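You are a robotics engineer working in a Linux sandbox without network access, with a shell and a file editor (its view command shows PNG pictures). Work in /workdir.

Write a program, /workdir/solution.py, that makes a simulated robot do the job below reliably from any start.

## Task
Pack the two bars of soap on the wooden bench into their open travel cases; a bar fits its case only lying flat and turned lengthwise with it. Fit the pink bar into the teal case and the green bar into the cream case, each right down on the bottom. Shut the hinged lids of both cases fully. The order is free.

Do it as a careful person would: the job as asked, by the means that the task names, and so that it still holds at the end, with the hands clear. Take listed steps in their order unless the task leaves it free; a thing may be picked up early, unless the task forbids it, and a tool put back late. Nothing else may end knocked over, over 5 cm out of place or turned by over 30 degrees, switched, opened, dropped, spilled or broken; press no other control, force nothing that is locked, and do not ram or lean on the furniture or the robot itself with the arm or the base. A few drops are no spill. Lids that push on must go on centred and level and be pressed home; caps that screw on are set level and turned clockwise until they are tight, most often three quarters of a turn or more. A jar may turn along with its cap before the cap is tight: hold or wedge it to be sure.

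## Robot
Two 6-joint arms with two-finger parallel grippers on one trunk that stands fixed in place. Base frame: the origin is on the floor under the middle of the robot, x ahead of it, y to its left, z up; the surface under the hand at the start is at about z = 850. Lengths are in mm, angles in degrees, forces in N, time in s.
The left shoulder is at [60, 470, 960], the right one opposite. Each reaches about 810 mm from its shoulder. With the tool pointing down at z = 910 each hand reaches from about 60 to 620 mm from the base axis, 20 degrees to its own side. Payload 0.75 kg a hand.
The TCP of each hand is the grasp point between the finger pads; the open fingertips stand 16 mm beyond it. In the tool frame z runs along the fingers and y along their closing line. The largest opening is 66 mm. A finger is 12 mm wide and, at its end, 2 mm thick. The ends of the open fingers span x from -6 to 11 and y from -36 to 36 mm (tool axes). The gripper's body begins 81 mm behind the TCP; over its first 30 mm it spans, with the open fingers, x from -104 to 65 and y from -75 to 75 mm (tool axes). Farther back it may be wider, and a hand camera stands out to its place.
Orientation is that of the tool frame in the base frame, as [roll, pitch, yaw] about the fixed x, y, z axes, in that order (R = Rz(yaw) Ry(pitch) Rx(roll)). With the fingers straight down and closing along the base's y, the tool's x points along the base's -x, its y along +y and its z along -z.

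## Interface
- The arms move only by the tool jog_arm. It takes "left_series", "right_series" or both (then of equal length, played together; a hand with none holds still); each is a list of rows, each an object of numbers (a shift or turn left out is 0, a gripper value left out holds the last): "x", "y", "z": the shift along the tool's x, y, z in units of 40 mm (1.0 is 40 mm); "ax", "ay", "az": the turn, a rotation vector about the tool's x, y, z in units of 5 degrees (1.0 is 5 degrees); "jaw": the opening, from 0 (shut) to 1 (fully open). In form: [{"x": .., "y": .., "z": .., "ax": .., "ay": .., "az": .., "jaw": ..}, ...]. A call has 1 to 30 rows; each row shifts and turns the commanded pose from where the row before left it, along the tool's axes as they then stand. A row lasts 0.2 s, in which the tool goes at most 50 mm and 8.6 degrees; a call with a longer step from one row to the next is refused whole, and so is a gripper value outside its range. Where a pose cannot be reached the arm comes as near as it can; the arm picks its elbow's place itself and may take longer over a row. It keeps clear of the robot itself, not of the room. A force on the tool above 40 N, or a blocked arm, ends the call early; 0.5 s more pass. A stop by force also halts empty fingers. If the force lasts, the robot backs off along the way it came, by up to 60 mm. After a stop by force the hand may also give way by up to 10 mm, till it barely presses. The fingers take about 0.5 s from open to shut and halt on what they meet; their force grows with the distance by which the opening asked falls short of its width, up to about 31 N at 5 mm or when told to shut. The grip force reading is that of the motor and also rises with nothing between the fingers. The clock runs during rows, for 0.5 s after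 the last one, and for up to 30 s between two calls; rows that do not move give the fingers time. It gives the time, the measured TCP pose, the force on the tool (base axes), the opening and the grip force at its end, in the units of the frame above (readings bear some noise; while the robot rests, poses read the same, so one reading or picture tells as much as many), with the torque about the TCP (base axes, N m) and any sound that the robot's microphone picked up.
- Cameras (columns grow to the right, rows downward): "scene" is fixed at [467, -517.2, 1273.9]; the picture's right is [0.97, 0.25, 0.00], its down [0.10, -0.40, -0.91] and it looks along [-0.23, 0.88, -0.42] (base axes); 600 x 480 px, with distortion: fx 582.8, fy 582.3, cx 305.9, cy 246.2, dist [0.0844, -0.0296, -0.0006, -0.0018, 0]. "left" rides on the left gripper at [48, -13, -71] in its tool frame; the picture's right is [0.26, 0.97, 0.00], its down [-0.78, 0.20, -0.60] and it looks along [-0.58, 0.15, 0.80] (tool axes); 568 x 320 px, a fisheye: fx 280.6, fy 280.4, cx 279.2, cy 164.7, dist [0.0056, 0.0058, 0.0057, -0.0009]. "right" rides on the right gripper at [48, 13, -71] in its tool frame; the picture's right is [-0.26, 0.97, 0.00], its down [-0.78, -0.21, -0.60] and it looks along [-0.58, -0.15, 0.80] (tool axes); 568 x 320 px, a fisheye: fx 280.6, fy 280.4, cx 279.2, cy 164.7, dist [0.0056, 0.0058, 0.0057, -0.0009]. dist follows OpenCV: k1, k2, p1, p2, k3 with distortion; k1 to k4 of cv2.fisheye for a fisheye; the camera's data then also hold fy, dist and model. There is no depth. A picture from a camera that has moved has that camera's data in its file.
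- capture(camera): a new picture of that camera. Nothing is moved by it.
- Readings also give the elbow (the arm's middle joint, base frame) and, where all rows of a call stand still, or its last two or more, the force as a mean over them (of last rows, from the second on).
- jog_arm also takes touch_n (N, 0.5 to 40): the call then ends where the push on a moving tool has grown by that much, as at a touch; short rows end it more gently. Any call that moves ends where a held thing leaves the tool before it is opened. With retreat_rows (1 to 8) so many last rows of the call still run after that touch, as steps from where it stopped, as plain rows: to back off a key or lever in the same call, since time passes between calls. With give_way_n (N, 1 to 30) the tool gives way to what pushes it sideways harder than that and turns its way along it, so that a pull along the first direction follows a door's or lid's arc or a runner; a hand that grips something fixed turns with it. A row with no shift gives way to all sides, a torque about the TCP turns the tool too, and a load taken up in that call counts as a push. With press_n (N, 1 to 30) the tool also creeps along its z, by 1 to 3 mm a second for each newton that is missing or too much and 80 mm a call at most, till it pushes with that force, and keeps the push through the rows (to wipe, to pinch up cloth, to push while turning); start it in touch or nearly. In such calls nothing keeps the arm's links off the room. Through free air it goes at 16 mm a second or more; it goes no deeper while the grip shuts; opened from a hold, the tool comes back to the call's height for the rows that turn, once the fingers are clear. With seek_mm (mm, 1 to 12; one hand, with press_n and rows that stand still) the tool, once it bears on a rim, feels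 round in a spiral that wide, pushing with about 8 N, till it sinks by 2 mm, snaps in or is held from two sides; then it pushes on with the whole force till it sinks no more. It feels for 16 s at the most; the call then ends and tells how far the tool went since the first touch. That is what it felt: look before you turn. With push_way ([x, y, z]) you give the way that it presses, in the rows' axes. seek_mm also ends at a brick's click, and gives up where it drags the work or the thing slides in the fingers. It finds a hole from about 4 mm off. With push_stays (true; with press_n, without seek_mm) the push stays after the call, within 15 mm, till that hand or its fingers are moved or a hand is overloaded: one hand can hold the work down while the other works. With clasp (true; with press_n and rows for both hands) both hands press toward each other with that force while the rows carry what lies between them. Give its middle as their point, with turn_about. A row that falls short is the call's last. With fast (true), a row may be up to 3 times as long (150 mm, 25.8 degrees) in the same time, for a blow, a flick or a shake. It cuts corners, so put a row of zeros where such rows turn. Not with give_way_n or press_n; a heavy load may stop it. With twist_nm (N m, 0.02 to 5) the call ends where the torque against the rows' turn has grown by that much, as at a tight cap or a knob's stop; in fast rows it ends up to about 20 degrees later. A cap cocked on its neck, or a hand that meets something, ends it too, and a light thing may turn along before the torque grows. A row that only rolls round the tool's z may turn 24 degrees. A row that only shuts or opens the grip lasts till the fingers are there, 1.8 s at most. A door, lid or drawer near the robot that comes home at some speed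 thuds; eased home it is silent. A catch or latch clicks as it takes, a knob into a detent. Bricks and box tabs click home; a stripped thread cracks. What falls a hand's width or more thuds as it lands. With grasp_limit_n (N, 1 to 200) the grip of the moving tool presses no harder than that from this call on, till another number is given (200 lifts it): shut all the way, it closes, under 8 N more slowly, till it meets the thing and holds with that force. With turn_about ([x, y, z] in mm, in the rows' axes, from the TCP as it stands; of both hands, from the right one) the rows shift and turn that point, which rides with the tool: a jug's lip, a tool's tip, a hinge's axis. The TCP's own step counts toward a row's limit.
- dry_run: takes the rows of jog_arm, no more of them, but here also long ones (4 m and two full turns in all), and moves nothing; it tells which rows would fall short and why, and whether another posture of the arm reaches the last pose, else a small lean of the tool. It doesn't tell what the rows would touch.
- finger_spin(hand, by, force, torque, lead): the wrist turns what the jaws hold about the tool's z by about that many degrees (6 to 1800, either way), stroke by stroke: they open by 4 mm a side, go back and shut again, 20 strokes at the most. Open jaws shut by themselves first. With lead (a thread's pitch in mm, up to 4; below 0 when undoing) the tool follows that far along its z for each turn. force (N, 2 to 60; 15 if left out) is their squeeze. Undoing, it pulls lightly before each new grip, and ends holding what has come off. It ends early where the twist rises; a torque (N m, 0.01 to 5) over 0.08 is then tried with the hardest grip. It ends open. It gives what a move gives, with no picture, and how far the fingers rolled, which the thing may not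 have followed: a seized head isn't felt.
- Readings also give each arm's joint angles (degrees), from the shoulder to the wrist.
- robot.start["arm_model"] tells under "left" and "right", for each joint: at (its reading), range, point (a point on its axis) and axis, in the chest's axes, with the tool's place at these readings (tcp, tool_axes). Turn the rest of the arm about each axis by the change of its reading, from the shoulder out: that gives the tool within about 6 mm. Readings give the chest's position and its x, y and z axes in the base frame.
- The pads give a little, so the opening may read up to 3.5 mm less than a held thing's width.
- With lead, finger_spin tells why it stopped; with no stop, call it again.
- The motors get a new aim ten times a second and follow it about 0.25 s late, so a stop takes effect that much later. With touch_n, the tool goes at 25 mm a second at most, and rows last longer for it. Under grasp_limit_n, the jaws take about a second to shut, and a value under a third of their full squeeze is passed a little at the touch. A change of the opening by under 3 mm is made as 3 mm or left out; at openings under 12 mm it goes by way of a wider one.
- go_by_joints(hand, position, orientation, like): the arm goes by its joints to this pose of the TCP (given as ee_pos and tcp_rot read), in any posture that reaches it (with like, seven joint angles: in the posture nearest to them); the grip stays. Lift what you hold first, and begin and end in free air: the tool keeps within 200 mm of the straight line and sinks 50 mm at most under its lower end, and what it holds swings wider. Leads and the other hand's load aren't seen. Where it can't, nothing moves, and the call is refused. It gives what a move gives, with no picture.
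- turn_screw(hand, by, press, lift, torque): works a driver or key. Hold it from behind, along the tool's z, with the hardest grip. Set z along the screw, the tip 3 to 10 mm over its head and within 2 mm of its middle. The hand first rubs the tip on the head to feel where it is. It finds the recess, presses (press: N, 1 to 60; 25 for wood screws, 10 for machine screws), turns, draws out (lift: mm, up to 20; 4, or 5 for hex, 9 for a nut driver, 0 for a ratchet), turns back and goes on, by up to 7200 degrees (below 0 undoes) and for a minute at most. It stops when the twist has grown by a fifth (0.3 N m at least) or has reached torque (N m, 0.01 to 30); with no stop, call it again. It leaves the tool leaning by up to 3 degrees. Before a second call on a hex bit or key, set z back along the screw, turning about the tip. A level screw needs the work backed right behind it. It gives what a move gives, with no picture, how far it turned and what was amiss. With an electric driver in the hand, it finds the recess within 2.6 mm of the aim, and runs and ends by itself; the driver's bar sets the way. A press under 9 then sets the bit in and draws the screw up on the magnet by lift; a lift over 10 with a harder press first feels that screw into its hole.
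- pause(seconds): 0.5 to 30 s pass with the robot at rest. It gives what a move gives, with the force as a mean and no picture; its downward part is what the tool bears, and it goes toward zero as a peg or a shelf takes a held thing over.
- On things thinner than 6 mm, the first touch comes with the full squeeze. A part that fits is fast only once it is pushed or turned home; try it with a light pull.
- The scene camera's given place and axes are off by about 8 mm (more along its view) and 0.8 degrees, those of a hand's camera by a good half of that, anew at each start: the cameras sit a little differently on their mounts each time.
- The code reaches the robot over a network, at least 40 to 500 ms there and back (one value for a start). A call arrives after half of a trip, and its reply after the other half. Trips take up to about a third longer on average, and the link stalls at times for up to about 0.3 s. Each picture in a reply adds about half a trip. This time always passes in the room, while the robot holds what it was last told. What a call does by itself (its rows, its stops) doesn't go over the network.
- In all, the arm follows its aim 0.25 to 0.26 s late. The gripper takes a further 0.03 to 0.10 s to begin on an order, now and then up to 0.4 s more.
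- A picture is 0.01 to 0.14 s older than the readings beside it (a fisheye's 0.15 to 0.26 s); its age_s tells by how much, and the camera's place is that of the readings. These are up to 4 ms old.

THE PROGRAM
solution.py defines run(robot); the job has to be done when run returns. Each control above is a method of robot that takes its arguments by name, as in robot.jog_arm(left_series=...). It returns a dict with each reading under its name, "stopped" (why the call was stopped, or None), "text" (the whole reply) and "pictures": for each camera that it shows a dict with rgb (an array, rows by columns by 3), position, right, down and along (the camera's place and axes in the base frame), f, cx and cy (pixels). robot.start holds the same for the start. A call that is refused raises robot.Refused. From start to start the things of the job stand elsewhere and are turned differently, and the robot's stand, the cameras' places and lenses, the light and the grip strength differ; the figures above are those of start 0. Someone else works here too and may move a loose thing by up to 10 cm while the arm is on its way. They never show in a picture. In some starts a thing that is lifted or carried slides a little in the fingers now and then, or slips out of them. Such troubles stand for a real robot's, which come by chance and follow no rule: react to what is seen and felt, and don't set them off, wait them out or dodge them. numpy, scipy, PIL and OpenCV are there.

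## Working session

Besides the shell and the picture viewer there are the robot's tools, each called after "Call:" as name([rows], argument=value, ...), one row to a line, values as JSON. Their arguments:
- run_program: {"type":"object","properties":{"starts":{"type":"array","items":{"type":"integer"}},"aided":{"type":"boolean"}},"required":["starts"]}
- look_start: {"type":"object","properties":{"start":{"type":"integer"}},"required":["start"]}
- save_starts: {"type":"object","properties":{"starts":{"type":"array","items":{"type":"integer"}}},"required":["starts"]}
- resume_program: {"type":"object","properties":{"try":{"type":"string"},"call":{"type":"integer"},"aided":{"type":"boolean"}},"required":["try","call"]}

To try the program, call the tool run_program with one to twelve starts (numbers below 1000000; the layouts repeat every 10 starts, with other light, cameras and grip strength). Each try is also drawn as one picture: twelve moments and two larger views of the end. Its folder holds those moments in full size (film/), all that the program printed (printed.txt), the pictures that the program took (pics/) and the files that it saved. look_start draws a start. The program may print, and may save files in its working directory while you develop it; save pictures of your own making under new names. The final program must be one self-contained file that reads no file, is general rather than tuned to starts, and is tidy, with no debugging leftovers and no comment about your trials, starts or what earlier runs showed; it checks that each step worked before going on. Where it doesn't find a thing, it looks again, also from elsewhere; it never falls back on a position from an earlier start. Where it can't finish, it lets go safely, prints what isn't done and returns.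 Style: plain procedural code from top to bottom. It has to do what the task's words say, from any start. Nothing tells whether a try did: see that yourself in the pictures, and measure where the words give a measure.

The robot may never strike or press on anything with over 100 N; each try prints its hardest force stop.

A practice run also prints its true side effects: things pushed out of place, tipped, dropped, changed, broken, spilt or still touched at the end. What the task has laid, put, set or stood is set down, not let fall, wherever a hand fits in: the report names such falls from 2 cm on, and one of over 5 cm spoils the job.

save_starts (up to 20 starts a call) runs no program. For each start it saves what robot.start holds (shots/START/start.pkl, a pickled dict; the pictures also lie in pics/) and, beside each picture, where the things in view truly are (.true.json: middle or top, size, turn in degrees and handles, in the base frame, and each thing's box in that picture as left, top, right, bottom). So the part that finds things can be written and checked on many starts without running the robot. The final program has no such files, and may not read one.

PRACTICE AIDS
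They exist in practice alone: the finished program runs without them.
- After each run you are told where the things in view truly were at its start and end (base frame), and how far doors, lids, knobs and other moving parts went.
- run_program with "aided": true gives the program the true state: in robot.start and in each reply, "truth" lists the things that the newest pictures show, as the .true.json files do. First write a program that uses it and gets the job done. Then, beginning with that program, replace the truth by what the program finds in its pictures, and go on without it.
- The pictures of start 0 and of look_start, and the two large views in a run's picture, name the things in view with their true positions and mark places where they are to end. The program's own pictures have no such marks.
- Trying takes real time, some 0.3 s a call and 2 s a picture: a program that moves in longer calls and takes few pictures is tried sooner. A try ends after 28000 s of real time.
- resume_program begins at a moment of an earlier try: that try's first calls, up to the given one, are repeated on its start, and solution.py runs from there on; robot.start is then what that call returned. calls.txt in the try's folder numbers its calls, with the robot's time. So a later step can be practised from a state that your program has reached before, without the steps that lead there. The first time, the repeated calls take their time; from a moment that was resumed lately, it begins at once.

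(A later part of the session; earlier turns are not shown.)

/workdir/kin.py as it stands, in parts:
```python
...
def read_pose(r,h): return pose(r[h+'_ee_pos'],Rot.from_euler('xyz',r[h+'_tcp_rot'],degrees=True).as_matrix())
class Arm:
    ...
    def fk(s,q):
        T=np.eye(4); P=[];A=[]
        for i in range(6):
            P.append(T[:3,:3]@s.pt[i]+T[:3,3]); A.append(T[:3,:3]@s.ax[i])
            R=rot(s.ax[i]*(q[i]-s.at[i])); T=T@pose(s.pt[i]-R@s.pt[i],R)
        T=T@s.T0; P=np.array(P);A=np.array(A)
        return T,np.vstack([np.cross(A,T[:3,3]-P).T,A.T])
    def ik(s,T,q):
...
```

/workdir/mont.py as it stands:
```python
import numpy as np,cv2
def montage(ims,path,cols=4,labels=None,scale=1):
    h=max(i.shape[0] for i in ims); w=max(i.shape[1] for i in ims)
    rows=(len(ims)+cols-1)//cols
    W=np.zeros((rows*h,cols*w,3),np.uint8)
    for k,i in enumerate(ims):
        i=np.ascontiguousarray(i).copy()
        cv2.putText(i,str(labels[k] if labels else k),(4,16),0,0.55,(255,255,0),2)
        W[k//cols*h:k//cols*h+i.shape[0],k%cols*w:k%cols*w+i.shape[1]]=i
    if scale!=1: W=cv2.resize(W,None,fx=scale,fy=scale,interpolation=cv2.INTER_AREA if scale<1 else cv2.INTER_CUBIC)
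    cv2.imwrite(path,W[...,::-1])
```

```bash
cd /workdir && cat > a8.py <<'E'
from kin import *
import pickle,json
np.set_printoptions(suppress=True,linewidth=200,precision=2)
for run in ('004_start2','004_start6'):
    log=pickle.load(open(f'runs/{run}/log.pkl','rb')); st=log[0][3]
    for h in('right','left'):
        a=Arm(st,h); prev=None; D=[]
        for hh,T,r,c in log:
            if hh!=h or T is None: continue
            q0=np.radians(np.array(r[h+'_joint angles'])[J])
            q=a.ik(read_pose(r,h),q0)[0]; qc=a.ik(T,q)[0]
            F,Jc=a.fk(q); w=F[:3,3]-F[:3,2]*120
            lev=(Jc[:3]+np.cross(Jc[3:].T,w-F[:3,3]).T)[2]
            if prev is not None: D.append(np.r_[np.degrees(q-qc),np.degrees(q-prev),lev,np.degrees(q-q0)])
            prev=q
        D=np.array(D); print(run,h,'ik-read',D[:,18:].mean(0),D[:,18:].std(0))
        for j in range(6):
            s=''
            for sg in(1,-1):
                m=D[:,6+j]*sg>1
                k=np.polyfit(D[m,12+j]-D[:,12+j].mean(),D[m,j],1) if j in(1,2,4) else [0,D[m,j].mean()]
                res=D[m,j]-np.polyval(k,D[m,12+j]-D[:,12+j].mean())
                s+=f'  dir{sg:+d} n={m.sum():2d} mean {k[1]:+.2f} slope/100mm {k[0]*100:+.2f} sd {res.std():.2f}'
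            print('  j',j,'lever %.0f'%D[:,12+j].mean(),s)
print(np.degrees(a.at),np.degrees(a.rng),a.pt,a.ax,a.T0)
for t in json.load(open('shots/0/pics/000_right.true.json'))['things']:
    if 'crusher' in t['name'] or 'lid' in t['name']: print(t)
E
python3 a8.py
```

```text
004_start2 right ik-read [ 0.01  0.01  0.01 -0.01 -0.01  0.  ] [0.03 0.05 0.06 0.05 0.06 0.04]
  j 0 lever 0   dir+1 n=10 mean -0.15 slope/100mm +0.00 sd 0.08  dir-1 n=16 mean +0.12 slope/100mm +0.00 sd 0.07
  j 1 lever -436   dir+1 n=10 mean +0.17 slope/100mm -0.20 sd 0.12  dir-1 n=19 mean +2.23 slope/100mm -0.53 sd 0.08
  j 2 lever -299   dir+1 n=19 mean -0.00 slope/100mm +0.42 sd 0.14  dir-1 n=10 mean +0.77 slope/100mm +0.41 sd 0.17
  j 3 lever -2   dir+1 n=13 mean -0.16 slope/100mm +0.00 sd 0.18  dir-1 n=13 mean +0.09 slope/100mm +0.00 sd 0.14
  j 4 lever -7   dir+1 n=10 mean -0.39 slope/100mm +0.55 sd 0.19  dir-1 n=16 mean +0.31 slope/100mm -0.17 sd 0.16
  j 5 lever 0   dir+1 n=12 mean -0.17 slope/100mm +0.00 sd 0.26  dir-1 n=17 mean +0.19 slope/100mm +0.00 sd 0.14
004_start2 left ik-read [ 0.01 -0.    0.    0.   -0.01  0.02] [0.03 0.05 0.06 0.04 0.06 0.05]
  j 0 lever 0   dir+1 n=13 mean -0.12 slope/100mm +0.00 sd 0.09  dir-1 n=14 mean +0.12 slope/100mm +0.00 sd 0.11
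  j 1 lever -387   dir+1 n=12 mean +0.13 slope/100mm -0.19 sd 0.09  dir-1 n=15 mean +1.96 slope/100mm -0.57 sd 0.07
  j 2 lever -296   dir+1 n=16 mean -0.06 slope/100mm -0.06 sd 0.11  dir-1 n=13 mean +0.79 slope/100mm +0.23 sd 0.11
  j 3 lever 1   dir+1 n=12 mean -0.12 slope/100mm +0.00 sd 0.18  dir-1 n=12 mean +0.18 slope/100mm +0.00 sd 0.15
  j 4 lever -4   dir+1 n=12 mean -0.21 slope/100mm -0.56 sd 0.14  dir-1 n=14 mean +0.14 slope/100mm -0.56 sd 0.13
  j 5 lever 0   dir+1 n=12 mean -0.17 slope/100mm +0.00 sd 0.17  dir-1 n=17 mean +0.17 slope/100mm +0.00 sd 0.16
004_start6 right ik-read [-0.   -0.01  0.01 -0.01  0.02  0.  ] [0.04 0.04 0.06 0.04 0.06 0.04]
  j 0 lever 0   dir+1 n=10 mean -0.15 slope/100mm +0.00 sd 0.08  dir-1 n=16 mean +0.11 slope/100mm +0.00 sd 0.07
  j 1 lever -429   dir+1 n=10 mean +0.28 slope/100mm -0.12 sd 0.13  dir-1 n=19 mean +2.20 slope/100mm -0.53 sd 0.10
  j 2 lever -299   dir+1 n=19 mean -0.03 slope/100mm -0.19 sd 0.15  dir-1 n=10 mean +0.71 slope/100mm -0.91 sd 0.18
  j 3 lever -2   dir+1 n=13 mean -0.10 slope/100mm +0.00 sd 0.11  dir-1 n=13 mean +0.13 slope/100mm +0.00 sd 0.14
  j 4 lever -7   dir+1 n=10 mean -0.17 slope/100mm -0.15 sd 0.15  dir-1 n=16 mean +0.26 slope/100mm -0.26 sd 0.17
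  j 5 lever 0   dir+1 n=12 mean -0.27 slope/100mm +0.00 sd 0.18  dir-1 n=17 mean +0.19 slope/100mm +0.00 sd 0.13
004_start6 left ik-read [-0.01  0.02 -0.03  0.01  0.02 -0.01] [0.03 0.06 0.11 0.04 0.07 0.05]
  j 0 lever 0   dir+1 n=11 mean -0.09 slope/100mm +0.00 sd 0.08  dir-1 n=14 mean +0.15 slope/100mm +0.00 sd 0.08
  j 1 lever -456   dir+1 n=13 mean +0.26 slope/100mm -0.16 sd 0.26  dir-1 n=12 mean +2.32 slope/100mm -0.50 sd 0.11
  j 2 lever -301   dir+1 n=13 mean -0.06 slope/100mm -0.41 sd 0.16  dir-1 n=15 mean +0.78 slope/100mm +1.32 sd 0.50
  j 3 lever -0   dir+1 n=12 mean -0.10 slope/100mm +0.00 sd 0.15  dir-1 n=13 mean +0.09 slope/100mm +0.00 sd 0.13
  j 4 lever -8   dir+1 n=13 mean -0.24 slope/100mm -1.00 sd 0.35  dir-1 n=15 mean +0.21 slope/100mm -0.41 sd 0.18
  j 5 lever 0   dir+1 n=12 mean -0.10 slope/100mm +0.00 sd 0.15  dir-1 n=17 mean +0.23 slope/100mm +0.00 sd 0.19
[52.98 22.77 60.67  0.09 97.35 52.85] [[-175.  175.]
 [-104.   70.]
 [   2.  178.]
 [-175.  175.]
 [-105.  126.]
 [-175.  175.]] [[  60.   470.   912. ]
 [  60.   470.   960. ]
 [ 163.   333.4 1213.6]
 [ 282.6  174.8 1236.4]
 [ 342.5   95.5 1247.8]
 [ 341.4   96.6 1143.1]] [[ 0.    0.   -1.  ]
 [ 0.8   0.6   0.  ]
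 [ 0.8   0.6   0.  ]
 [-0.6   0.79 -0.11]
 [ 0.8   0.6  -0.  ]
 [ 0.01 -0.01  1.  ]] [[  -1.      0.     -0.01  340.6 ]
 [   0.      1.      0.01   97.5 ]
 [   0.01    0.01   -1.   1048.1 ]
 [   0.      0.      0.      1.  ]]
{'name': 'soap case lid', 'centre': [476.0, 264.0, 905.0], 'handles': [[496.0, 265.0, 936.0]], 'moves': 'turns', 'axis': [-0.06, 1.0, 0.0], 'pivot': [454.0, 263.0, 881.0], 'now': 125.3, 'shut_open': [0.0, 130.0]}
{'name': 'soap case lid', 'centre': [372.0, 98.0, 905.0], 'handles': [[361.0, 115.0, 936.0]], 'moves': 'turns', 'axis': [-0.84, -0.54, 0.0], 'pivot': [384.0, 80.0, 881.0], 'now': 125.3, 'shut_open': [0.0, 130.0], 'box': [377, 61, 456, 99]}
{'name': 'crusher lever', 'centre': [655.0, -50.0, 968.0], 'handles': [[653.0, -50.0, 1034.0]], 'moves': 'turns', 'axis': [0.0, 1.0, 0.0], 'pivot': [665.0, -50.0, 895.0], 'now': 85.0, 'shut_open': [0.0, 85.0], 'box': [311, 286, 349, 391]}
```

```bash
mkdir -p /workdir/src && cd /workdir && cat > src/p1_base.py <<'E'
"""Packs two bars of soap into their travel cases and shuts the lids.

The arms are soft and their readings are a few degrees off, so everything is measured with
the hand cameras: outlines of the bars, cases and fingers are fitted to each picture, and one
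Kalman filter keeps the places of the things together with the errors of both arms.
Lengths are in mm and angles in degrees; a pose is a 4 x 4 matrix.
"""
import itertools
from types import SimpleNamespace

import cv2
import numpy as np
from numpy.linalg import inv, norm
from scipy.spatial.transform import Rotation

PAIRS = (("pink bar", "teal case"), ("green bar", "cream case"))
BENCH = 850.0
WORK_AREA = np.array([[200.0, -480.0], [640.0, 620.0]])

# A thing's frame lies in the middle of its underside, x lengthwise; a case's hinge is at +y.
BAR_HALF = np.array([39.0, 25.0, 13.0])
CASE_HALF = np.array([47.0, 32.0, 15.0])
CASE_FLOOR, CASE_RIM = 4.0, 30.0
HINGE = np.array([0.0, 32.0, 31.0])
LID_THICKNESS, LID_OPEN = 7.6, 125.0

FULL_GAP = 66.0
FINGERTIP = np.array([3.5, 0.0, 16.7])
DOWN = np.diag([-1.0, 1.0, -1.0, 1.0])
JOINTS = [0, 1, 3, 4, 5, 6]
# How far each joint stops from its aim when it comes from above and from below.
JOINT_LAG = np.array([[0.12, 2.15, 0.77, 0.12, 0.23, 0.2], [-0.13, 0.2, -0.04, -0.12, -0.25, -0.18]])


# ---------------------------------------------------------------- geometry

def frame(shift=(0, 0, 0), turn=(0, 0, 0)):
    """The pose with this origin and this rotation vector."""
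    pose = np.eye(4)
    pose[:3, :3] = cv2.Rodrigues(np.radians(np.array(turn, float)))[0]
    pose[:3, 3] = shift
    return pose


def turn_of(pose):
    return Rotation.from_matrix(pose[:3, :3]).as_rotvec(degrees=True)


def yaw_of(pose):
    return np.degrees(np.arctan2(pose[1, 0], pose[0, 0]))


def apply(pose, points):
    return np.asarray(points, float) @ pose[:3, :3].T + pose[:3, 3]


def unit(vectors):
    return vectors / (norm(vectors, axis=-1, keepdims=True) + 1e-12)


def rounded_box(low, high, radius, steps):
    """Points on the corners of a box with rounded edges."""
    low, high = np.array(low, float), np.array(high, float)
    a, b = np.meshgrid(*[np.linspace(0, np.pi / 2, steps)] * 2)
    corner = np.stack([np.cos(a) * np.cos(b), np.sin(a) * np.cos(b), np.sin(b)], -1).reshape(-1, 3)
    corner = (high - low) / 2 + radius * (corner - 1)
    return np.vstack([(low + high) / 2 + corner * s for s in itertools.product((1, -1), repeat=3)])


def case_ring(inset, height):
    """Points round the wall of a case, so far in from its outside."""
    angle = np.radians(np.linspace(0, 90, 7))
    radius = 14.4 - inset
    corner = CASE_HALF[:2] - 14.4 + radius * np.c_[np.cos(angle), np.sin(angle)]
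    ring = np.vstack([corner * s for s in itertools.product((1, -1), repeat=2)])
    return np.c_[ring, np.full(len(ring), height)]


def lid_frame(angle):
    return frame(HINGE, (-angle, 0, 0))


def finger_parts(gap):
    """The two wedges, then the two knuckles behind them, as convex parts in the tool frame."""
    wedge = [[-1.5, -0.1, 16.7], [8.6, -0.1, 16.7], [-1.5, 1.8, 16.7], [8.6, 1.8, 16.7],
             [-17.5, 4.2, -30], [18.3, 6.2, -30], [-17.5, 20.8, -30], [18.3, 20.8, -30]]
    knuckle = [[x, y, z] for y in (6, 30) for x, z in ((-18, -30), (20, -27), (27, -33), (29, -42), (24, -80), (-35, -80))]
    return [(np.array(part) + [0, gap / 2, 0]) * [1, side, 1] for part in (wedge, knuckle) for side in (1, -1)]


BAR_SHAPE = rounded_box(-BAR_HALF * [1, 1, 0], BAR_HALF * [1, 1, 2], 10.5, 6)
CASE_SHAPE = np.vstack([case_ring(*ring) for ring in ((0, 29), (0, 7), (0.9, 3.6), (3.2, 1.1), (7, 0))])
CASE_MOUTH = case_ring(3, 29)
LID_SHAPE = rounded_box((-47, -64, 0.5), (47, 0, LID_THICKNESS), 3, 4)
TAB_SHAPE = rounded_box((-12, -73, 1.5), (12, -60, 4.7), 0.7, 2)


# ---------------------------------------------------------------- arms and their kinematics

def make_arm(start, hand, slots):
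    model = start["arm_model"][hand]
    side = 1 if hand == "left" else -1
    chest = np.array(start["chest position"])
    tool = frame(chest + model["tcp"])
    tool[:3, :3] = Rotation.from_matrix(np.transpose(model["tool_axes"])).as_matrix()
    mount = frame((48, -12.6 * side, -70.5), (0, 0, 90 - 14.83 * side)) @ frame(turn=(-36.62, 0, 0))
    points = chest + np.array(model["point"])[JOINTS]
    arm = SimpleNamespace(
        hand=hand, side=side, slots=slots, tool=tool, mount=mount, points=points, shoulder=points[1],
        axes=unit(np.array(model["axis"])[JOINTS]), at=np.array(model["at"])[JOINTS],
        limits=np.array(model["range"], float)[JOINTS], lag=JOINT_LAG.copy(), rising=np.zeros(6, int),
        aim=None, load=None, parked=False)
    read(arm, start)
    return arm


def forward(arm, joints):
    """The tool's pose at these joint angles, and its change per degree of each joint."""
    pose, points, axes = np.eye(4), [], []
    for point, axis, angle in zip(arm.points, arm.axes, joints - arm.at):
        points.append(apply(pose, point))
        axes.append(pose[:3, :3] @ axis)
        step = frame(turn=axis * angle)
        step[:3, 3] = point - step[:3, :3] @ point
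        pose = pose @ step
    pose = pose @ arm.tool
    return pose, np.hstack([np.radians(np.cross(axes, pose[:3, 3] - points)), axes]).T


def inverse(arm, goal, joints):
    """The joint angles near the given ones that reach a pose, or None."""
    weight = np.array([1, 1, 1, 3.5, 3.5, 3.5])
    for _ in range(30):
        pose, jacobian = forward(arm, joints)
        error = weight * np.r_[goal[:3, 3] - pose[:3, 3], turn_of(goal @ inv(pose))]
        if norm(error) < 0.01:
            return joints
        jacobian = jacobian * weight[:, None]
        step = np.linalg.solve(jacobian.T @ jacobian + 0.002 * np.eye(6), jacobian.T @ error)
        joints = joints + step * min(1, 20 / np.abs(step).max())
    return None


def read(arm, reply):
    """Takes over the arm's readings; the pose reads finer than the joints do."""
    pose = frame(reply[arm.hand + "_ee_pos"])
    pose[:3, :3] = Rotation.from_euler("xyz", reply[arm.hand + "_tcp_rot"], degrees=True).as_matrix()
    coarse = np.array(reply[arm.hand + "_joint angles"])[JOINTS]
    fine = inverse(arm, pose, coarse)
    arm.joints = coarse if fine is None else fine
    arm.gap = reply[arm.hand + "_finger_gap"]


# ---------------------------------------------------------------- what is known of arms and things

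def make_world(robot):
    """The filter's state holds, in this order: the error of a single picture (pose and edge
    offset); for each arm the errors of its joints, its base and its camera mount; and for
    each thing a shift and a turn from its anchor pose and the angle of its lid."""
    slots = iter(np.split(np.arange(72), np.cumsum([7, 15, 15, 7, 7, 7, 7])))
    world = SimpleNamespace(robot=robot, state=np.zeros(72), covariance=np.zeros((72, 72)), blur=next(slots))
    world.arms = [make_arm(robot.start, hand, next(slots)) for hand in ("left", "right")]
    world.things = {
        name: SimpleNamespace(name=name, is_case="case" in name, slots=next(slots), anchor=None, holder=None, case=None)
        for pair in PAIRS for name in pair}
    world.fingers = SimpleNamespace(name="fingers", is_case=False, slots=next(slots), anchor=np.eye(4), holder=None, case=None)
    for arm in world.arms:
        loosen(world, arm.slots, [1, 0.7, 0.7, 3, 3, 3, 2, 2, 3, 2.6, 2.6, 5, 0.3, 0.3, 0.3])
    return world


def loosen(world, slots, spread):
    world.covariance[slots, slots] += np.square(spread)


def restart(world, slots, spread):
    world.state[slots] = 0
    world.covariance[slots] = 0
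    world.covariance[:, slots] = 0
    loosen(world, slots, spread)


def set_thing(world, thing, anchor, spread, lid=0.0, holder=None):
    """Forgets where a thing was and starts from this pose (in the tool frame, if it is held)."""
    thing.anchor, thing.holder = anchor, holder
    restart(world, thing.slots, spread)
    world.state[thing.slots[6]] = lid


def tool_pose(arm, state, joints=None):
    """Where the tool truly is at these joint readings."""
    error = state[arm.slots]
    return frame(error[6:9]) @ forward(arm, (arm.joints if joints is None else joints) + error[:6])[0]


def camera_mount(arm, state):
    error = state[arm.slots]
    return arm.mount @ frame(error[9:12], error[12:])


def camera_pose(arm, state):
    return tool_pose(arm, state) @ camera_mount(arm, state)


def own_pose(thing, state):
    """A thing's pose in the base frame or, if it is held, in the tool frame."""
    change = state[thing.slots]
    return thing.anchor @ frame(change[:3], change[3:6])


def lid_angle(thing, state):
    return state[thing.slots[6]]


def standing_things(world):
    return [thing for thing in world.things.values() if thing.anchor is not None and thing.holder is None]
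E
cat > src/p2_vision.py <<'E'


# ---------------------------------------------------------------- outlines in pictures

def project(picture, points):
    """Fisheye pixels of points in the camera's frame."""
    radius = norm(points[..., :2], axis=-1) + 1e-9
    angle = np.arctan2(radius, points[..., 2])
    scale = angle * np.polyval([*picture["dist"][::-1], 1], angle ** 2) / radius
    return points[..., :2] * scale[..., None] * [picture["f"], picture["fy"]] + [picture["cx"], picture["cy"]]


def outline(picture, pose, vertices):
    """Evenly spaced points on the outline of a convex part, their pixels and outward normals."""
    seen = apply(pose, vertices)
    ahead = unit(unit(seen).mean(0))
    across = unit(np.cross([0.1, 1, 0], ahead))
    flat = seen @ np.c_[across, np.cross(ahead, across)] / np.maximum(seen @ ahead, 1)[:, None]
    order = cv2.convexHull(np.float32(1000 * flat), returnPoints=False)[:, 0]
    corners = vertices[np.r_[order, order[0]]]
    length = np.r_[0, np.cumsum(norm(np.diff(project(picture, apply(pose, corners)), axis=0), axis=1))]
    spots = np.linspace(0, length[-1], int(np.clip(length[-1] / 3, 8, 300)), endpoint=False) + 0.2
    points, onward = [np.stack([np.interp(s, length, c) for c in corners.T], 1) for s in (spots, spots + 0.1)]
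    pixels = project(picture, apply(pose, points))
    normals = unit(project(picture, apply(pose, onward)) - pixels)[:, ::-1] * [1, -1]
    return points, pixels, normals * np.sign(np.sum((pixels - pixels.mean(0)) * normals))


def parts_of(thing, arm):
    """The convex parts of a thing, each with whether it turns with the lid."""
    if thing.name == "fingers":
        return [(part, False) for part in finger_parts(arm.gap)]
    if thing.is_case:
        return [(CASE_SHAPE, False), (LID_SHAPE, True), (TAB_SHAPE, True)]
    return [(BAR_SHAPE, False)]


def seen_from(arm, thing, state):
    """A thing's pose in the frame of this arm's camera."""
    carried = thing.holder is arm or thing.name == "fingers"
    return inv(camera_mount(arm, state) if carried else camera_pose(arm, state)) @ own_pose(thing, state)


def outlines(view, thing, state):
    pose = seen_from(view.arm, thing, state)
    lid = pose @ lid_frame(lid_angle(thing, state))
    return [outline(view.picture, lid if hinged else pose, part) for part, hinged in parts_of(thing, view.arm)]


def cover(view, shapes, margin):
    """The mask of the pixels within so many pixels of any of these outlines."""
    mask = np.zeros(view.rgb.shape[:2], np.uint8)
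    for _, pixels, _ in shapes:
        polygon = np.int32(np.round(pixels * 8))
        cv2.fillPoly(mask, [polygon], 1, shift=3)
        if margin:
            cv2.polylines(mask, [polygon], True, 1, 2 * margin, shift=3)
    return mask


def sample(image, pixels, outside=0):
    pixels = np.float32(pixels)
    return cv2.remap(image, pixels[..., 0], pixels[..., 1], cv2.INTER_LINEAR, borderValue=outside)


def make_view(arm, picture):
    rgb = cv2.GaussianBlur(np.float32(picture["rgb"]), (0, 0), 0.6)
    return SimpleNamespace(arm=arm, picture=picture, rgb=rgb)


def hidden_from(world, view, thing):
    """The pixels where a thing's outline cannot be trusted to show."""
    others = [] if thing is world.fingers else [world.fingers]
    if thing.holder is None and thing is not world.fingers:
        others += [other for other in standing_things(world) if other is not thing and other.case is not thing and other is not thing.case]
    if view.arm.load not in (None, thing):
        others.append(view.arm.load)
    mask = cover(view, [shape for other in others for shape in outlines(view, other, world.state)], 4)
    if thing.case is not None:
        mask |= cover(view, outlines(view, thing.case, world.state)[1:], 2)
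    mask[:3] = mask[-3:] = mask[:, :3] = mask[:, -3:] = 1
    return mask


# Weights of log red, green and blue that are higher inside a thing than outside, and the least step.
CONTRAST = {
    "pink bar": ((1, -2, 1), 0.2), "green bar": ((-1, 1, 0), 0.2), "teal case": ((-1, 1, 0), 0.2),
    "cream case": ((-1, 0, 1), 0.06), "mouth": ((-0.3, -0.4, -0.3), 0.1), "fingers": ((-0.3, -0.4, -0.3), 0.4)}


def find_edges(view, pixels, normals, reach, kind):
    """How far along each normal the edge lies, or NaN where there is none."""
    weights, least = CONTRAST[kind]
    steps = np.arange(-reach - 2.5, reach + 2.6, 0.5)
    line = pixels[:, None] + normals[:, None] * steps[:, None]
    along = normals[:, None, ::-1] * [1, -1]
    colours = np.mean([sample(view.rgb, line + k * along) for k in (-1, 0, 1)], 0)
    contrast = np.log(colours + 8) @ weights
    fall = contrast[:, 2:-8] - contrast[:, 8:-2]
    best = np.argmax(fall * (1 - 0.4 * (steps[5:-5] / reach) ** 2), 1)
    rows = np.arange(len(pixels))
    window = rows[:, None], best[:, None] + np.arange(11)
    if kind == "cream case":
        profile = -contrast[window]
    else:
        profile = np.einsum("nsc,nc->ns", colours[window], colours[window][:, -1] - colours[window][:, 0])
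    slope = np.maximum(np.diff(profile), 0) ** 2 + 1e-12
    offset = steps[best + 5] + slope @ np.arange(-2.25, 2.3, 0.5) / slope.sum(1)
    return np.where(fall[rows, best] > least, offset, np.nan)


def match_edges(view, thing, state, hidden, reach):
    """Pairs the visible points of a thing's outline with edges of the picture."""
    shapes = outlines(view, thing, state)
    masks = [cover(view, [shape], 0) for shape in shapes]
    lines = [(shape, hinged, thing.name, masks[:i] + masks[i + 1:])
             for i, (shape, (_, hinged)) in enumerate(zip(shapes, parts_of(thing, view.arm)))]
    if thing.is_case and lid_angle(thing, state) > 20:
        lines.append((outline(view.picture, seen_from(view.arm, thing, state), CASE_MOUTH), False, "mouth", masks[1:]))
    found = []
    for (points, pixels, normals), hinged, kind, others in lines:
        blocked = np.float32(np.maximum.reduce([hidden, *others]))
        free = sample(blocked, (pixels + 2.5 * normals)[None], 1)[0] + sample(np.float32(hidden), pixels[None], 1)[0] == 0
        if kind == "fingers":
            free &= points[:, 2] > -15
        if free.any():
            offsets = find_edges(view, pixels[free], normals[free], reach, kind)
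            found.append(np.c_[points[free], np.full(free.sum(), hinged), pixels[free], normals[free], offsets])
    table = np.vstack(found) if found else np.zeros((0, 9))
    return SimpleNamespace(points=table[:, :3], hinged=table[:, 3:4] > 0, pixels=table[:, 4:6], normals=table[:, 6:8], offsets=table[:, 8])


def edge_errors(world, view, thing, state, edges):
    """How far the edges lie outside the outline that this state predicts, in pixels."""
    blur = state[world.blur]
    pose = seen_from(view.arm, thing, state) @ frame(blur[:3], blur[3:6])
    points = np.where(edges.hinged, apply(lid_frame(lid_angle(thing, state)), edges.points), edges.points)
    moved = project(view.picture, apply(pose, points)) - edges.pixels
    return edges.offsets - np.sum(moved * edges.normals, 1) - blur[6]


def fit(world, view, thing, guess=None, reaches=(8, 6, 4, 3, 2)):
    """One iterated Kalman update from a thing's outline; the world itself is left as it is.

    The result tells how many outline points were in view, which share of them lie on an edge,
    and how surprising the new state is."""
    restart(world, world.blur, [0.2, 0.2, 0.2, 0.15, 0.15, 0.15, 0.3])
    slots = np.r_[world.blur, view.arm.slots, thing.slots]
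    state = world.state if guess is None else guess
    hidden = hidden_from(world, view, thing)
    cross = world.covariance[:, slots]
    for reach in reaches:
        edges = match_edges(view, thing, state, hidden, reach)
        found = np.isfinite(edges.offsets)
        if found.sum() < 12:
            return SimpleNamespace(in_view=len(found), support=0.0, surprise=0.0)
        errors = edge_errors(world, view, thing, state, edges)[found]
        nudged = [edge_errors(world, view, thing, state + 0.01 * (np.arange(len(state)) == i), edges)[found] for i in slots]
        jacobian = (errors[:, None] - np.transpose(nudged)) / 0.01
        target = errors + jacobian @ (state - world.state)[slots]
        for scale in (reach / 2, reach / 4, reach / 4):
            weighted = jacobian.T / (1 + (errors / scale) ** 2) / max(1, reach / 3)
            gain = inv(np.eye(len(slots)) + weighted @ jacobian @ cross[slots]) @ weighted
            pull = gain @ target
            state = world.state + cross @ pull
            errors = target - jacobian @ cross[slots] @ pull
    return SimpleNamespace(
        state=state, covariance=world.covariance - cross @ gain @ jacobian @ cross.T, in_view=len(found),
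        support=np.sum(np.abs(errors) < 1.2) / len(found), surprise=np.sqrt(abs(pull @ cross[slots] @ pull)))


def accept(world, result):
    world.state = result.state
    world.covariance = (result.covariance + result.covariance.T) / 2


def calibrate_camera(world, view):
    """Finds how the camera sits on the hand from the outline of the fingers."""
    result = fit(world, view, world.fingers, reaches=(30, 25, 20, 12, 8, 5, 3, 2, 2))
    if result.support > 0.6:
        accept(world, result)
    return result.support > 0.6
E
cat > dev.py <<'E'
import sys,types,pickle,json,glob,os,time,copy
import numpy as np,cv2
from mont import montage
np.set_printoptions(suppress=True,linewidth=200,precision=2)
def source(): return ''.join(open(f).read() for f in sorted(glob.glob('/workdir/src/p*.py')))
S=types.ModuleType('S'); exec(compile(source(),'core','exec'),S.__dict__)
def world_of(start):
    return S.make_world(types.SimpleNamespace(start=start))
def true_things(things):
    seen={(t['name'],tuple(t['centre'])):t for t in things if 'centre' in t}.values()
    bars=sorted([t for t in seen if t['name']=='soap bar'],key=lambda t:t['centre'][1])
    cases=sorted([t for t in seen if t['name']=='soap case'],key=lambda t:t['centre'][1])
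    return dict(zip(('green bar','pink bar','cream case','teal case'),bars+cases))
def layout(s):
    th=[]
    for k in range(s%10,60,10):
        for c in('scene','left','right'): th+=json.load(open(f'/workdir/shots/{k}/pics/000_{c}.true.json'))['things']
    return {n:S.frame((*t['centre'][:2],850),(0,0,t['yaw'])) for n,t in true_things(th).items()}
def draw(w,view,things=None,state=None,scale=2,edges=False,gamma=1):
    state=w.state if state is None else state
    im=cv2.resize((255*(view.picture['rgb']/255.)**gamma).astype(np.uint8),None,fx=scale,fy=scale,interpolation=cv2.INTER_CUBIC)
    for t in things or [w.fingers]+[t for t in w.things.values() if t.anchor is not None and t.holder in(None,view.arm)]:
        if edges:
            e=S.match_edges(view,t,state,S.hidden_from(w,view,t),3)
            for p,n,o in zip(e.pixels,e.normals,e.offsets):
                c=(255,0,0) if not abs(o)<1.2 else (0,0,255)
                q=p+n*(o if np.isfinite(o) else 0); cv2.circle(im,tuple(np.int32((q+.5)*scale).tolist()),1,c,-1)
        else:
            for _,px,_ in S.outlines(view,t,state):
                for p in px: cv2.circle(im,tuple(np.int32((p+.5)*scale).tolist()),1,(255,0,0),-1)
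    return im
E
cat > t1.py <<'E'
from dev import *
log=pickle.load(open('runs/004_start2/log.pkl','rb')); w=world_of(log[0][3]); ims=[]
for arm in w.arms:
    v=S.make_view(arm,log[0][3]['pictures'][arm.hand]); t=time.time(); print(S.calibrate_camera(w,v),time.time()-t,w.state[arm.slots])
for k in (70,66,69,31):
    h,T,r,c=log[k]; arm=w.arms[h=='right']; S.read(arm,r)
    ims.append(draw(w,S.make_view(arm,c['pictures'][h]),gamma=.6))
montage(ims,'pics/m.png',2,scale=.7)
bad=0
for s in range(60):
    st=pickle.load(open(f'shots/{s}/start.pkl','rb')); w=world_of(st)
    for arm in w.arms:
        r=S.fit(w,S.make_view(arm,st['pictures'][arm.hand]),w.fingers,reaches=(30, 25, 20, 12, 8, 5, 3, 2, 2))
        print('%.2f/%.1f'%(r.support,r.surprise),end=' ')
E
python3 t1.py
```

```text
True 0.04996919631958008 [ 0.    0.    0.    0.    0.    0.    0.    0.    0.   -0.94  0.86 -1.07 -0.01  0.22 -0.18]
True 0.04521632194519043 [ 0.    0.    0.    0.    0.    0.    0.    0.    0.    2.97 -2.62  4.05  0.08  0.07 -0.18]
1.00/2.0 1.00/2.4 0.97/2.1 1.00/1.1 0.99/1.3 0.99/2.0 0.90/1.0 1.00/1.4 0.99/2.5 0.99/1.4 0.85/1.5 1.00/2.6 0.82/1.3 0.95/1.7 0.99/2.3 0.99/2.3 0.99/1.1 0.83/1.6 0.90/1.3 0.97/1.4 0.95/1.1 0.98/2.7 0.99/2.4 1.00/1.8 0.92/2.4 1.00/2.6 0.94/2.9 1.00/1.7 0.90/2.2 0.99/0.7 0.91/2.6 1.00/1.6 0.91/3.5 1.00/1.7 0.99/1.9 0.99/2.0 0.82/1.5 0.99/2.4 0.99/2.5 1.00/2.1 0.98/2.7 1.00/2.1 0.80/1.5 1.00/1.9 1.00/2.8 1.00/2.1 0.88/1.4 0.99/2.2 0.99/2.0 0.99/1.7 1.00/2.5 1.00/2.2 0.90/2.1 0.99/2.1 0.84/2.2 0.95/1.8 0.85/1.9 0.97/2.7 0.81/2.6 0.94/0.7 0.88/2.6 1.00/2.2 0.90/1.3 1.00/1.1 0.89/2.7 1.00/1.3 0.97/1.9 1.00/1.3 0.75/1.8 0.99/3.9 0.88/1.8 1.00/2.0 0.88/1.2 0.98/1.8 0.88/2.6 0.98/2.2 0.83/2.7 0.88/3.5 0.78/2.3 0.95/1.7 1.00/1.5 0.99/2.2 0.98/2.8 1.00/1.8 1.00/2.7 0.93/2.7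 0.89/2.9 1.00/1.5 0.98/3.7 1.00/2.7 1.00/2.6 0.99/1.4 0.88/1.2 0.97/2.1 0.86/1.6 0.83/3.8 0.81/1.9 0.91/2.3 1.00/2.6 0.92/2.0 0.97/1.8 0.99/1.9 0.80/2.5 1.00/1.7 0.99/2.8 0.86/1.0 0.86/1.4 0.99/1.5 0.99/2.2 1.00/1.8 0.96/4.0 0.99/2.6 0.86/1.5 0.99/2.5 0.81/2.0 0.90/1.4 0.84/2.2 0.86/1.8 0.98/1.8 0.92/2.7 
```

View /workdir/pics/m.png

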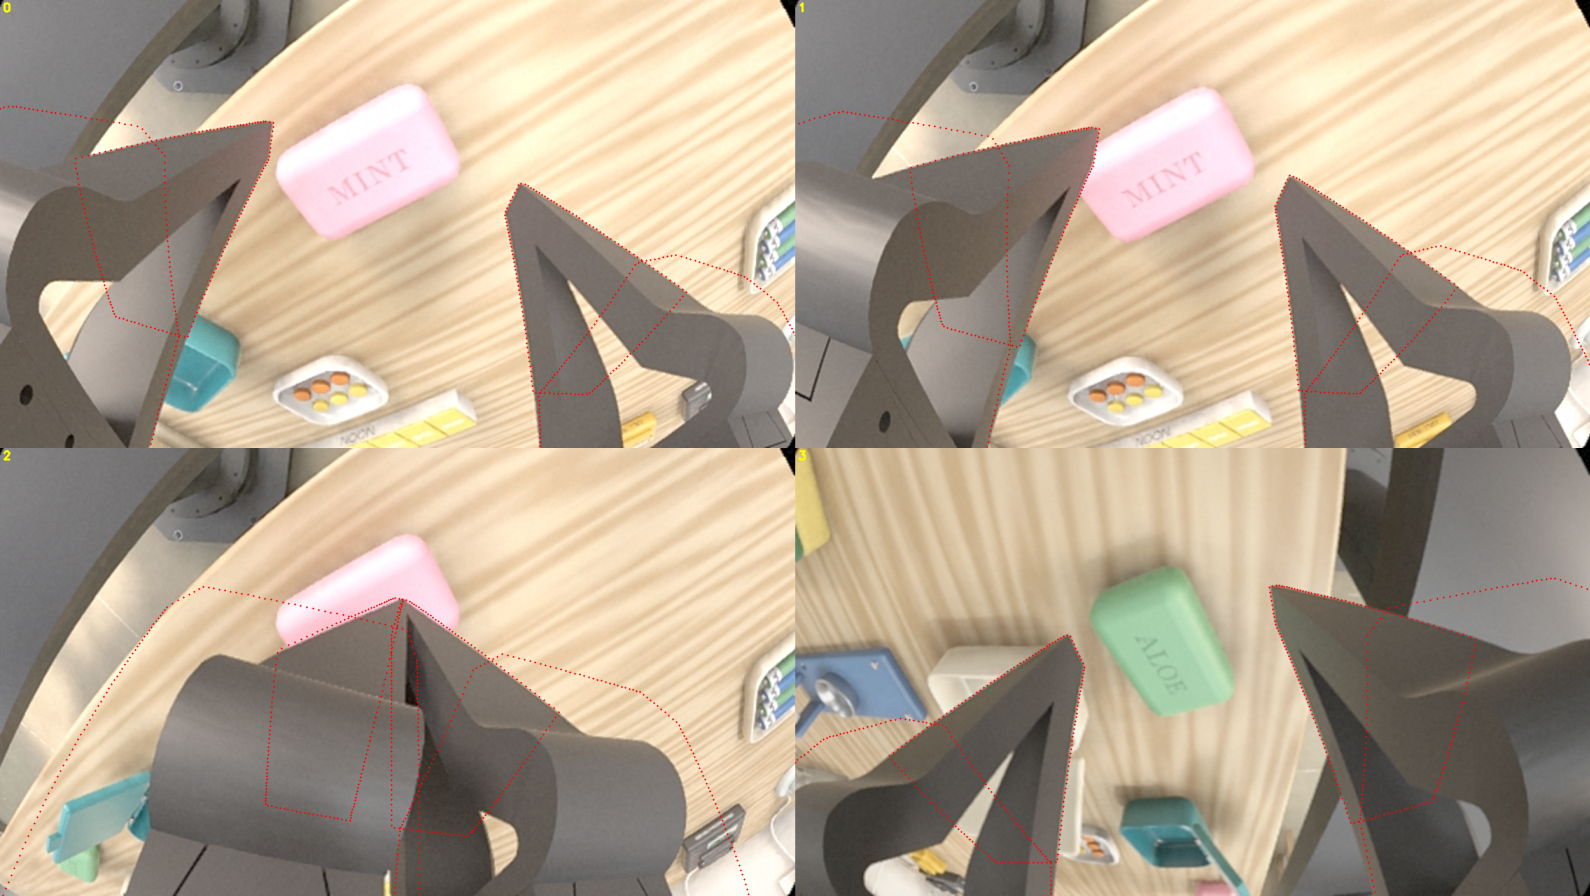

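```bash
cd /workdir && python3 - <<'E'
import re
s=open('src/p1_base.py').read()
s=s.replace("for x, z in ((-18, -30), (20, -27), (27, -33), (29, -42), (24, -80), (-35, -80))","for x, z in ((-18, -30), (25, -44), (29, -52), (24, -80), (-35, -80))").replace("for y in (6, 30)","for y in (5, 29)")
open('src/p1_base.py','w').write(s)
E
cat > src/p3_find.py <<'E'


# ---------------------------------------------------------------- finding things by their colour

CELL, MAP_HEIGHT = 3.0, BENCH + 20


def ramp(values, zero, one):
    return np.clip((values - zero) / (one - zero), 0, 1)


def colour_map(view, name, wood):
    """How much each pixel looks like the thing, from 0 to 1, by its colour against the wood's."""
    logs = np.log(cv2.GaussianBlur(view.rgb, (0, 0), 0.8) + 4)
    red, green, blue = np.moveaxis(logs - np.median(logs[wood], 0), -1, 0)
    warm, yellow = red - green, green - blue
    if name == "pink bar":
        return ramp(warm - yellow, 0.15, 0.35) * ramp(warm, -0.25, -0.15)
    if name == "green bar":
        return ramp(warm, -0.2, -0.35) * ramp(yellow, -0.25, -0.15) * ramp(green, -0.8, -0.5)
    if name == "teal case":
        return ramp(warm, -0.3, -0.45) * ramp(yellow, -0.1, -0.2) * ramp(yellow, -0.8, -0.65)
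    return ramp(warm + yellow, -0.05, -0.2) * ramp(warm + yellow, -0.6, -0.45) * ramp(green, -1.4, -1.0)


def map_cells(points, eye):
    """Where points fall on the top view when they are seen from the eye."""
    flat = eye[:2] + (points[..., :2] - eye[:2]) * (eye[2] - MAP_HEIGHT) / np.maximum(eye[2] - points[..., 2:], 15)
    return (flat - WORK_AREA[0]) / CELL


def top_view(world, view, thing):
    """The thing's colour map laid out on the bench, and where on it the bench is in view."""
    xs, ys = [np.arange(low, high, CELL) for low, high in WORK_AREA.T]
    grid = np.stack(np.broadcast_arrays(xs[None], ys[:, None], MAP_HEIGHT), -1)
    camera = camera_pose(view.arm, world.state)
    pixels = project(view.picture, apply(inv(camera), grid))
    in_hand = [world.fingers] + [view.arm.load] * (view.arm.load is not None)
    clear = 1 - cover(view, [shape for part in in_hand for shape in outlines(view, part, world.state)], 3)
    visible = sample(np.float32(clear), pixels) > 0.99
    wood = np.zeros(clear.shape, bool)
    wood[tuple(np.int32(pixels[visible]).T[::-1])] = True
    red, green, blue = np.moveaxis(view.rgb + 4, -1, 0)
    wood &= (red > green) & (green > 1.1 * blue) & (red < 1.6 * green)
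    if wood.sum() < 200:
        return np.zeros(visible.shape, np.float32), visible
    return np.float32(sample(np.float32(colour_map(view, thing.name, wood)), pixels) * visible), visible


def guesses(world, view, thing, yaws, lids):
    """Poses and lid angles at which the thing's silhouette matches its colour, the best first."""
    colour, visible = top_view(world, view, thing)
    eye = camera_pose(view.arm, world.state)[:3, 3]
    blobs = cv2.GaussianBlur(colour, (0, 0), 6)
    peaks = np.argwhere((blobs == cv2.dilate(blobs, np.ones((15, 15)))) & (blobs > 0.3))
    half, play = 36, 14
    padded = np.pad(np.where(visible, colour, np.float32(0.4)), half + play, constant_values=0.4)
    found = []
    for row, column in sorted(peaks, key=lambda peak: -blobs[tuple(peak)])[:12]:
        patch = padded[row:row + 2 * (half + play) + 1, column:column + 2 * (half + play) + 1]
        place = np.r_[WORK_AREA[0] + CELL * np.array([column, row]), BENCH]
        for yaw, lid in itertools.product(yaws, lids):
            pose = frame(place, (0, 0, yaw))
            shapes = [map_cells(apply(pose @ lid_frame(lid) if hinged else pose, part), eye) for part, hinged in parts_of(thing, view.arm)]
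            middle = np.vstack(shapes).mean(0)
            inside = np.zeros((2 * half + 1,) * 2, np.uint8)
            for shape in shapes:
                cv2.fillConvexPoly(inside, cv2.convexHull(np.int32(np.round(shape - middle + half))), 1)
            around = cv2.dilate(inside, cv2.getStructuringElement(cv2.MORPH_ELLIPSE, (9, 9))) - inside
            template = np.float32(inside / inside.sum() - around / max(around.sum(), 1))
            _, score, _, best = cv2.minMaxLoc(cv2.matchTemplate(patch, template, cv2.TM_CCORR))
            pose[:2, 3] += CELL * (np.array(best) - play + [column, row] - middle)
            found.append((score, pose, lid))
    distinct = []
    for score, pose, lid in sorted(found, key=lambda guess: -guess[0]):
        alike = [norm(pose[:3, 3] - other[:3, 3]) < 15 and norm(turn_of(inv(other) @ pose)) < 25 and abs(lid - other_lid) < 20
                 for _, other, other_lid in distinct]
        if score > 0.3 and len(distinct) < 5 and not any(alike):
            distinct.append((score, pose, lid))
    return distinct
E
cat > t2.py <<'E'
from dev import *
L=[layout(s) for s in range(10)]
stats={}; rows=[]; t0=time.time()
for s in range(60):
    st=pickle.load(open(f'shots/{s}/start.pkl','rb')); w=world_of(st)
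    for arm in w.arms:
        v=S.make_view(arm,st['pictures'][arm.hand]); S.calibrate_camera(w,v)
        for n in ('pink bar','green bar','teal case','cream case'):
            t=w.things[n]; T=L[s%10][n]
            g=S.guesses(w,v,t,range(0,360 if t.is_case else 180,10),[125*t.is_case]); res=[]
            for sc,pose,lid in g:
                S.set_thing(w,t,pose,[40,40,0,0,0,20,2*t.is_case],lid)
                r=S.fit(w,v,t)
                if r.support>0: pose=S.own_pose(t,r.state)
                d=np.linalg.norm((pose-T)[:3,3]); dy=(S.yaw_of(pose)-S.yaw_of(T)+180)%360-180
                if not t.is_case: dy=(dy+90)%180-90
                res.append((r.support,r.in_view,sc,d<45 and abs(dy)<15,r,t.anchor,d,dy))
            S.set_thing(w,t,T,np.zeros(7),125*t.is_case); t.anchor=None
            rows.append((s,arm.hand,n,[(a,b,c,ok,d,dy) for a,b,c,ok,r,an,d,dy in res]))
            good=[x for x in res if x[3] and x[0]>0.5 and x[1]>30]
            if good:
                x=max(good,key=lambda x:x[0]); t.anchor=x[5]; hid=S.hidden_from(w,v,t)
                m=S.cover(v,S.outlines(v,t,x[4].state),0); t.anchor=None
                ins=(cv2.erode(m,np.ones((5,5)))>0)&(hid==0); out=(cv2.dilate(m,np.ones((41,41)))>0)&(cv2.dilate(m,np.ones((9,9)))==0)&(hid==0)
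                lg=np.log(cv2.GaussianBlur(v.rgb,(0,0),.8)+4); lg=lg-np.median(lg[out],0)
                f=np.stack([lg[...,0]-lg[...,1],lg[...,1]-lg[...,2],lg[...,1]],-1)
                if ins.sum()>50:
                    stats.setdefault(n,[]).append(np.percentile(f[ins],[10,50,90],axis=0)); stats.setdefault('wood',[]).append(np.percentile(f[out],[10,50,90],axis=0))
print(time.time()-t0)
for n,a in stats.items():
    a=np.array(a); print(n,len(a))
    for k,c in enumerate(('warm','yellow','lum')): print('  ',c,'p10',np.percentile(a[:,0,k],[3,50,97]),'p50',np.percentile(a[:,1,k],[3,50,97]),'p90',np.percentile(a[:,2,k],[3,50,97]))
for n in ('pink bar','green bar','teal case','cream case'):
    R=[r for r in rows if r[2]==n]
    good=np.array([max([x[:3] for x in r[3] if x[3]]) for r in R if any(x[3] for x in r[3])])
    print(n,len(good),'support',np.percentile(good[:,0],[5,25,50,95]),'score',np.percentile(good[:,2],[5,25,50,95]))
    bad=sorted([(round(x[0],2),x[1],round(x[2],2),int(x[4]),int(x[5]),r[0],r[1]) for r in R for x in r[3] if not x[3] and x[1]>30],reverse=True)
    print('   wrong',[tuple(map(lambda v:v if isinstance(v,str) else float(v),b)) for b in bad[:8]])
pickle.dump(rows,open('rows.pkl','wb'))
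E
python3 t2.py
```

```text
121.87829732894897
pink bar 64
   warm p10 [-0.06  0.19  0.26] p50 [0.03 0.24 0.28] p90 [0.22 0.28 0.36]
   yellow p10 [-0.42 -0.39 -0.33] p50 [-0.41 -0.38 -0.32] p90 [-0.39 -0.36 -0.28]
   lum p10 [-0.46 -0.11  0.03] p50 [-0.05  0.07  0.15] p90 [0.01 0.14 0.29]
wood 311
   warm p10 [-0.45 -0.03 -0.02] p50 [-0.02 -0.    0.02] p90 [0.02 0.03 0.07]
   yellow p10 [-0.41 -0.04 -0.02] p50 [-0.02 -0.    0.05] p90 [0.02 0.04 0.21]
   lum p10 [-0.46 -0.21 -0.12] p50 [-0.  0.  0.] p90 [0.1  0.16 0.27]
green bar 69
   warm p10 [-0.62 -0.58 -0.54] p50 [-0.6  -0.57 -0.53] p90 [-0.57 -0.54 -0.49]
   yellow p10 [0.02 0.04 0.08] p50 [0.04 0.06 0.1 ] p90 [0.06 0.08 0.13]
   lum p10 [-0.18  0.06  0.13] p50 [0.1  0.15 0.25] p90 [0.16 0.22 0.33]
teal case 86
   warm p10 [-1.3  -1.13 -0.96] p50 [-1.03 -0.9  -0.64] p90 [-0.84 -0.67 -0.4 ]
   yellow p10 [-0.41 -0.35 -0.32] p50 [-0.38 -0.32 -0.27] p90 [-0.36 -0.28 -0.19]
   lum p10 [-1.18 -0.8  -0.57] p50 [-0.62 -0.44 -0.  ] p90 [-0.39 -0.18  0.16]
cream case 92
   warm p10 [-0.15 -0.13 -0.09] p50 [-0.13 -0.11 -0.08] p90 [-0.11 -0.09 -0.04]
   yellow p10 [-0.22 -0.16 -0.09] p50 [-0.16 -0.13 -0.07] p90 [-0.14 -0.1  -0.03]
   lum p10 [-0.47 -0.09  0.13] p50 [-0.16  0.15  0.46] p90 [0.2  0.38 0.57]
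pink bar 80 support [0.87 1.   1.   1.  ] score [0.33 0.59 0.79 0.92]
   wrong [(1.0, 43.0, 0.65, 57.0, -3.0, 9.0, 'right'), (1.0, 42.0, 0.87, 59.0, -4.0, 9.0, 'right'), (1.0, 42.0, 0.8, 60.0, -4.0, 9.0, 'right'), (1.0, 42.0, 0.7, 61.0, -5.0, 9.0, 'right'), (1.0, 31.0, 0.81, 47.0, -5.0, 42.0, 'right'), (1.0, 31.0, 0.61, 53.0, -5.0, 42.0, 'right'), (0.98, 50.0, 0.8, 49.0, -6.0, 19.0, 'right'), (0.98, 49.0, 0.68, 49.0, -9.0, 19.0, 'right')]
green bar 80 support [0.95 1.   1.   1.  ] score [0.38 0.69 0.84 0.9 ]
   wrong [(0.78, 41.0, 0.66, 236.0, 55.0, 32.0, 'right'), (0.78, 41.0, 0.55, 236.0, 56.0, 32.0, 'right'), (0.73, 45.0, 0.6, 241.0, 55.0, 22.0, 'right'), (0.73, 45.0, 0.52, 240.0, 55.0, 22.0, 'right'), (0.71, 38.0, 0.6, 345.0, -36.0, 42.0, 'right'), (0.71, 34.0, 0.71, 263.0, 86.0, 34.0, 'right'), (0.71, 34.0, 0.71, 263.0, 85.0, 34.0, 'right'), (0.7, 37.0, 0.75, 256.0, -35.0, 40.0, 'right')]
teal case 86 support [0.73 0.82 0.87 0.95] score [0.35 0.52 0.64 0.83]
   wrong [(0.92, 38.0, 0.34, 8.0, -177.0, 0.0, 'right'), (0.82, 65.0, 0.44, 7.0, -178.0, 20.0, 'right'), (0.81, 83.0, 0.54, 8.0, -178.0, 10.0, 'right'), (0.71, 109.0, 0.33, 90.0, -88.0, 22.0, 'left'), (0.63, 114.0, 0.37, 76.0, -89.0, 2.0, 'left'), (0.63, 112.0, 0.37, 83.0, -88.0, 2.0, 'left'), (0.59, 123.0, 0.44, 86.0, -87.0, 52.0, 'left'), (0.58, 127.0, 0.52, 66.0, 90.0, 10.0, 'left')]
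cream case 94 support [0.63 0.78 0.87 0.97] score [0.34 0.47 0.57 0.85]
   wrong [(0.85, 65.0, 0.36, 40.0, 92.0, 46.0, 'left'), (0.76, 118.0, 0.48, 8.0, -174.0, 58.0, 'left'), (0.76, 116.0, 0.45, 12.0, -173.0, 18.0, 'left'), (0.74, 138.0, 0.38, 225.0, 90.0, 42.0, 'left'), (0.71, 92.0, 0.51, 25.0, -179.0, 34.0, 'left'), (0.71, 79.0, 0.39, 3.0, 179.0, 35.0, 'left'), (0.7, 83.0, 0.37, 246.0, -2.0, 0.0, 'left'), (0.7, 76.0, 0.4, 254.0, -4.0, 0.0, 'left')]
```

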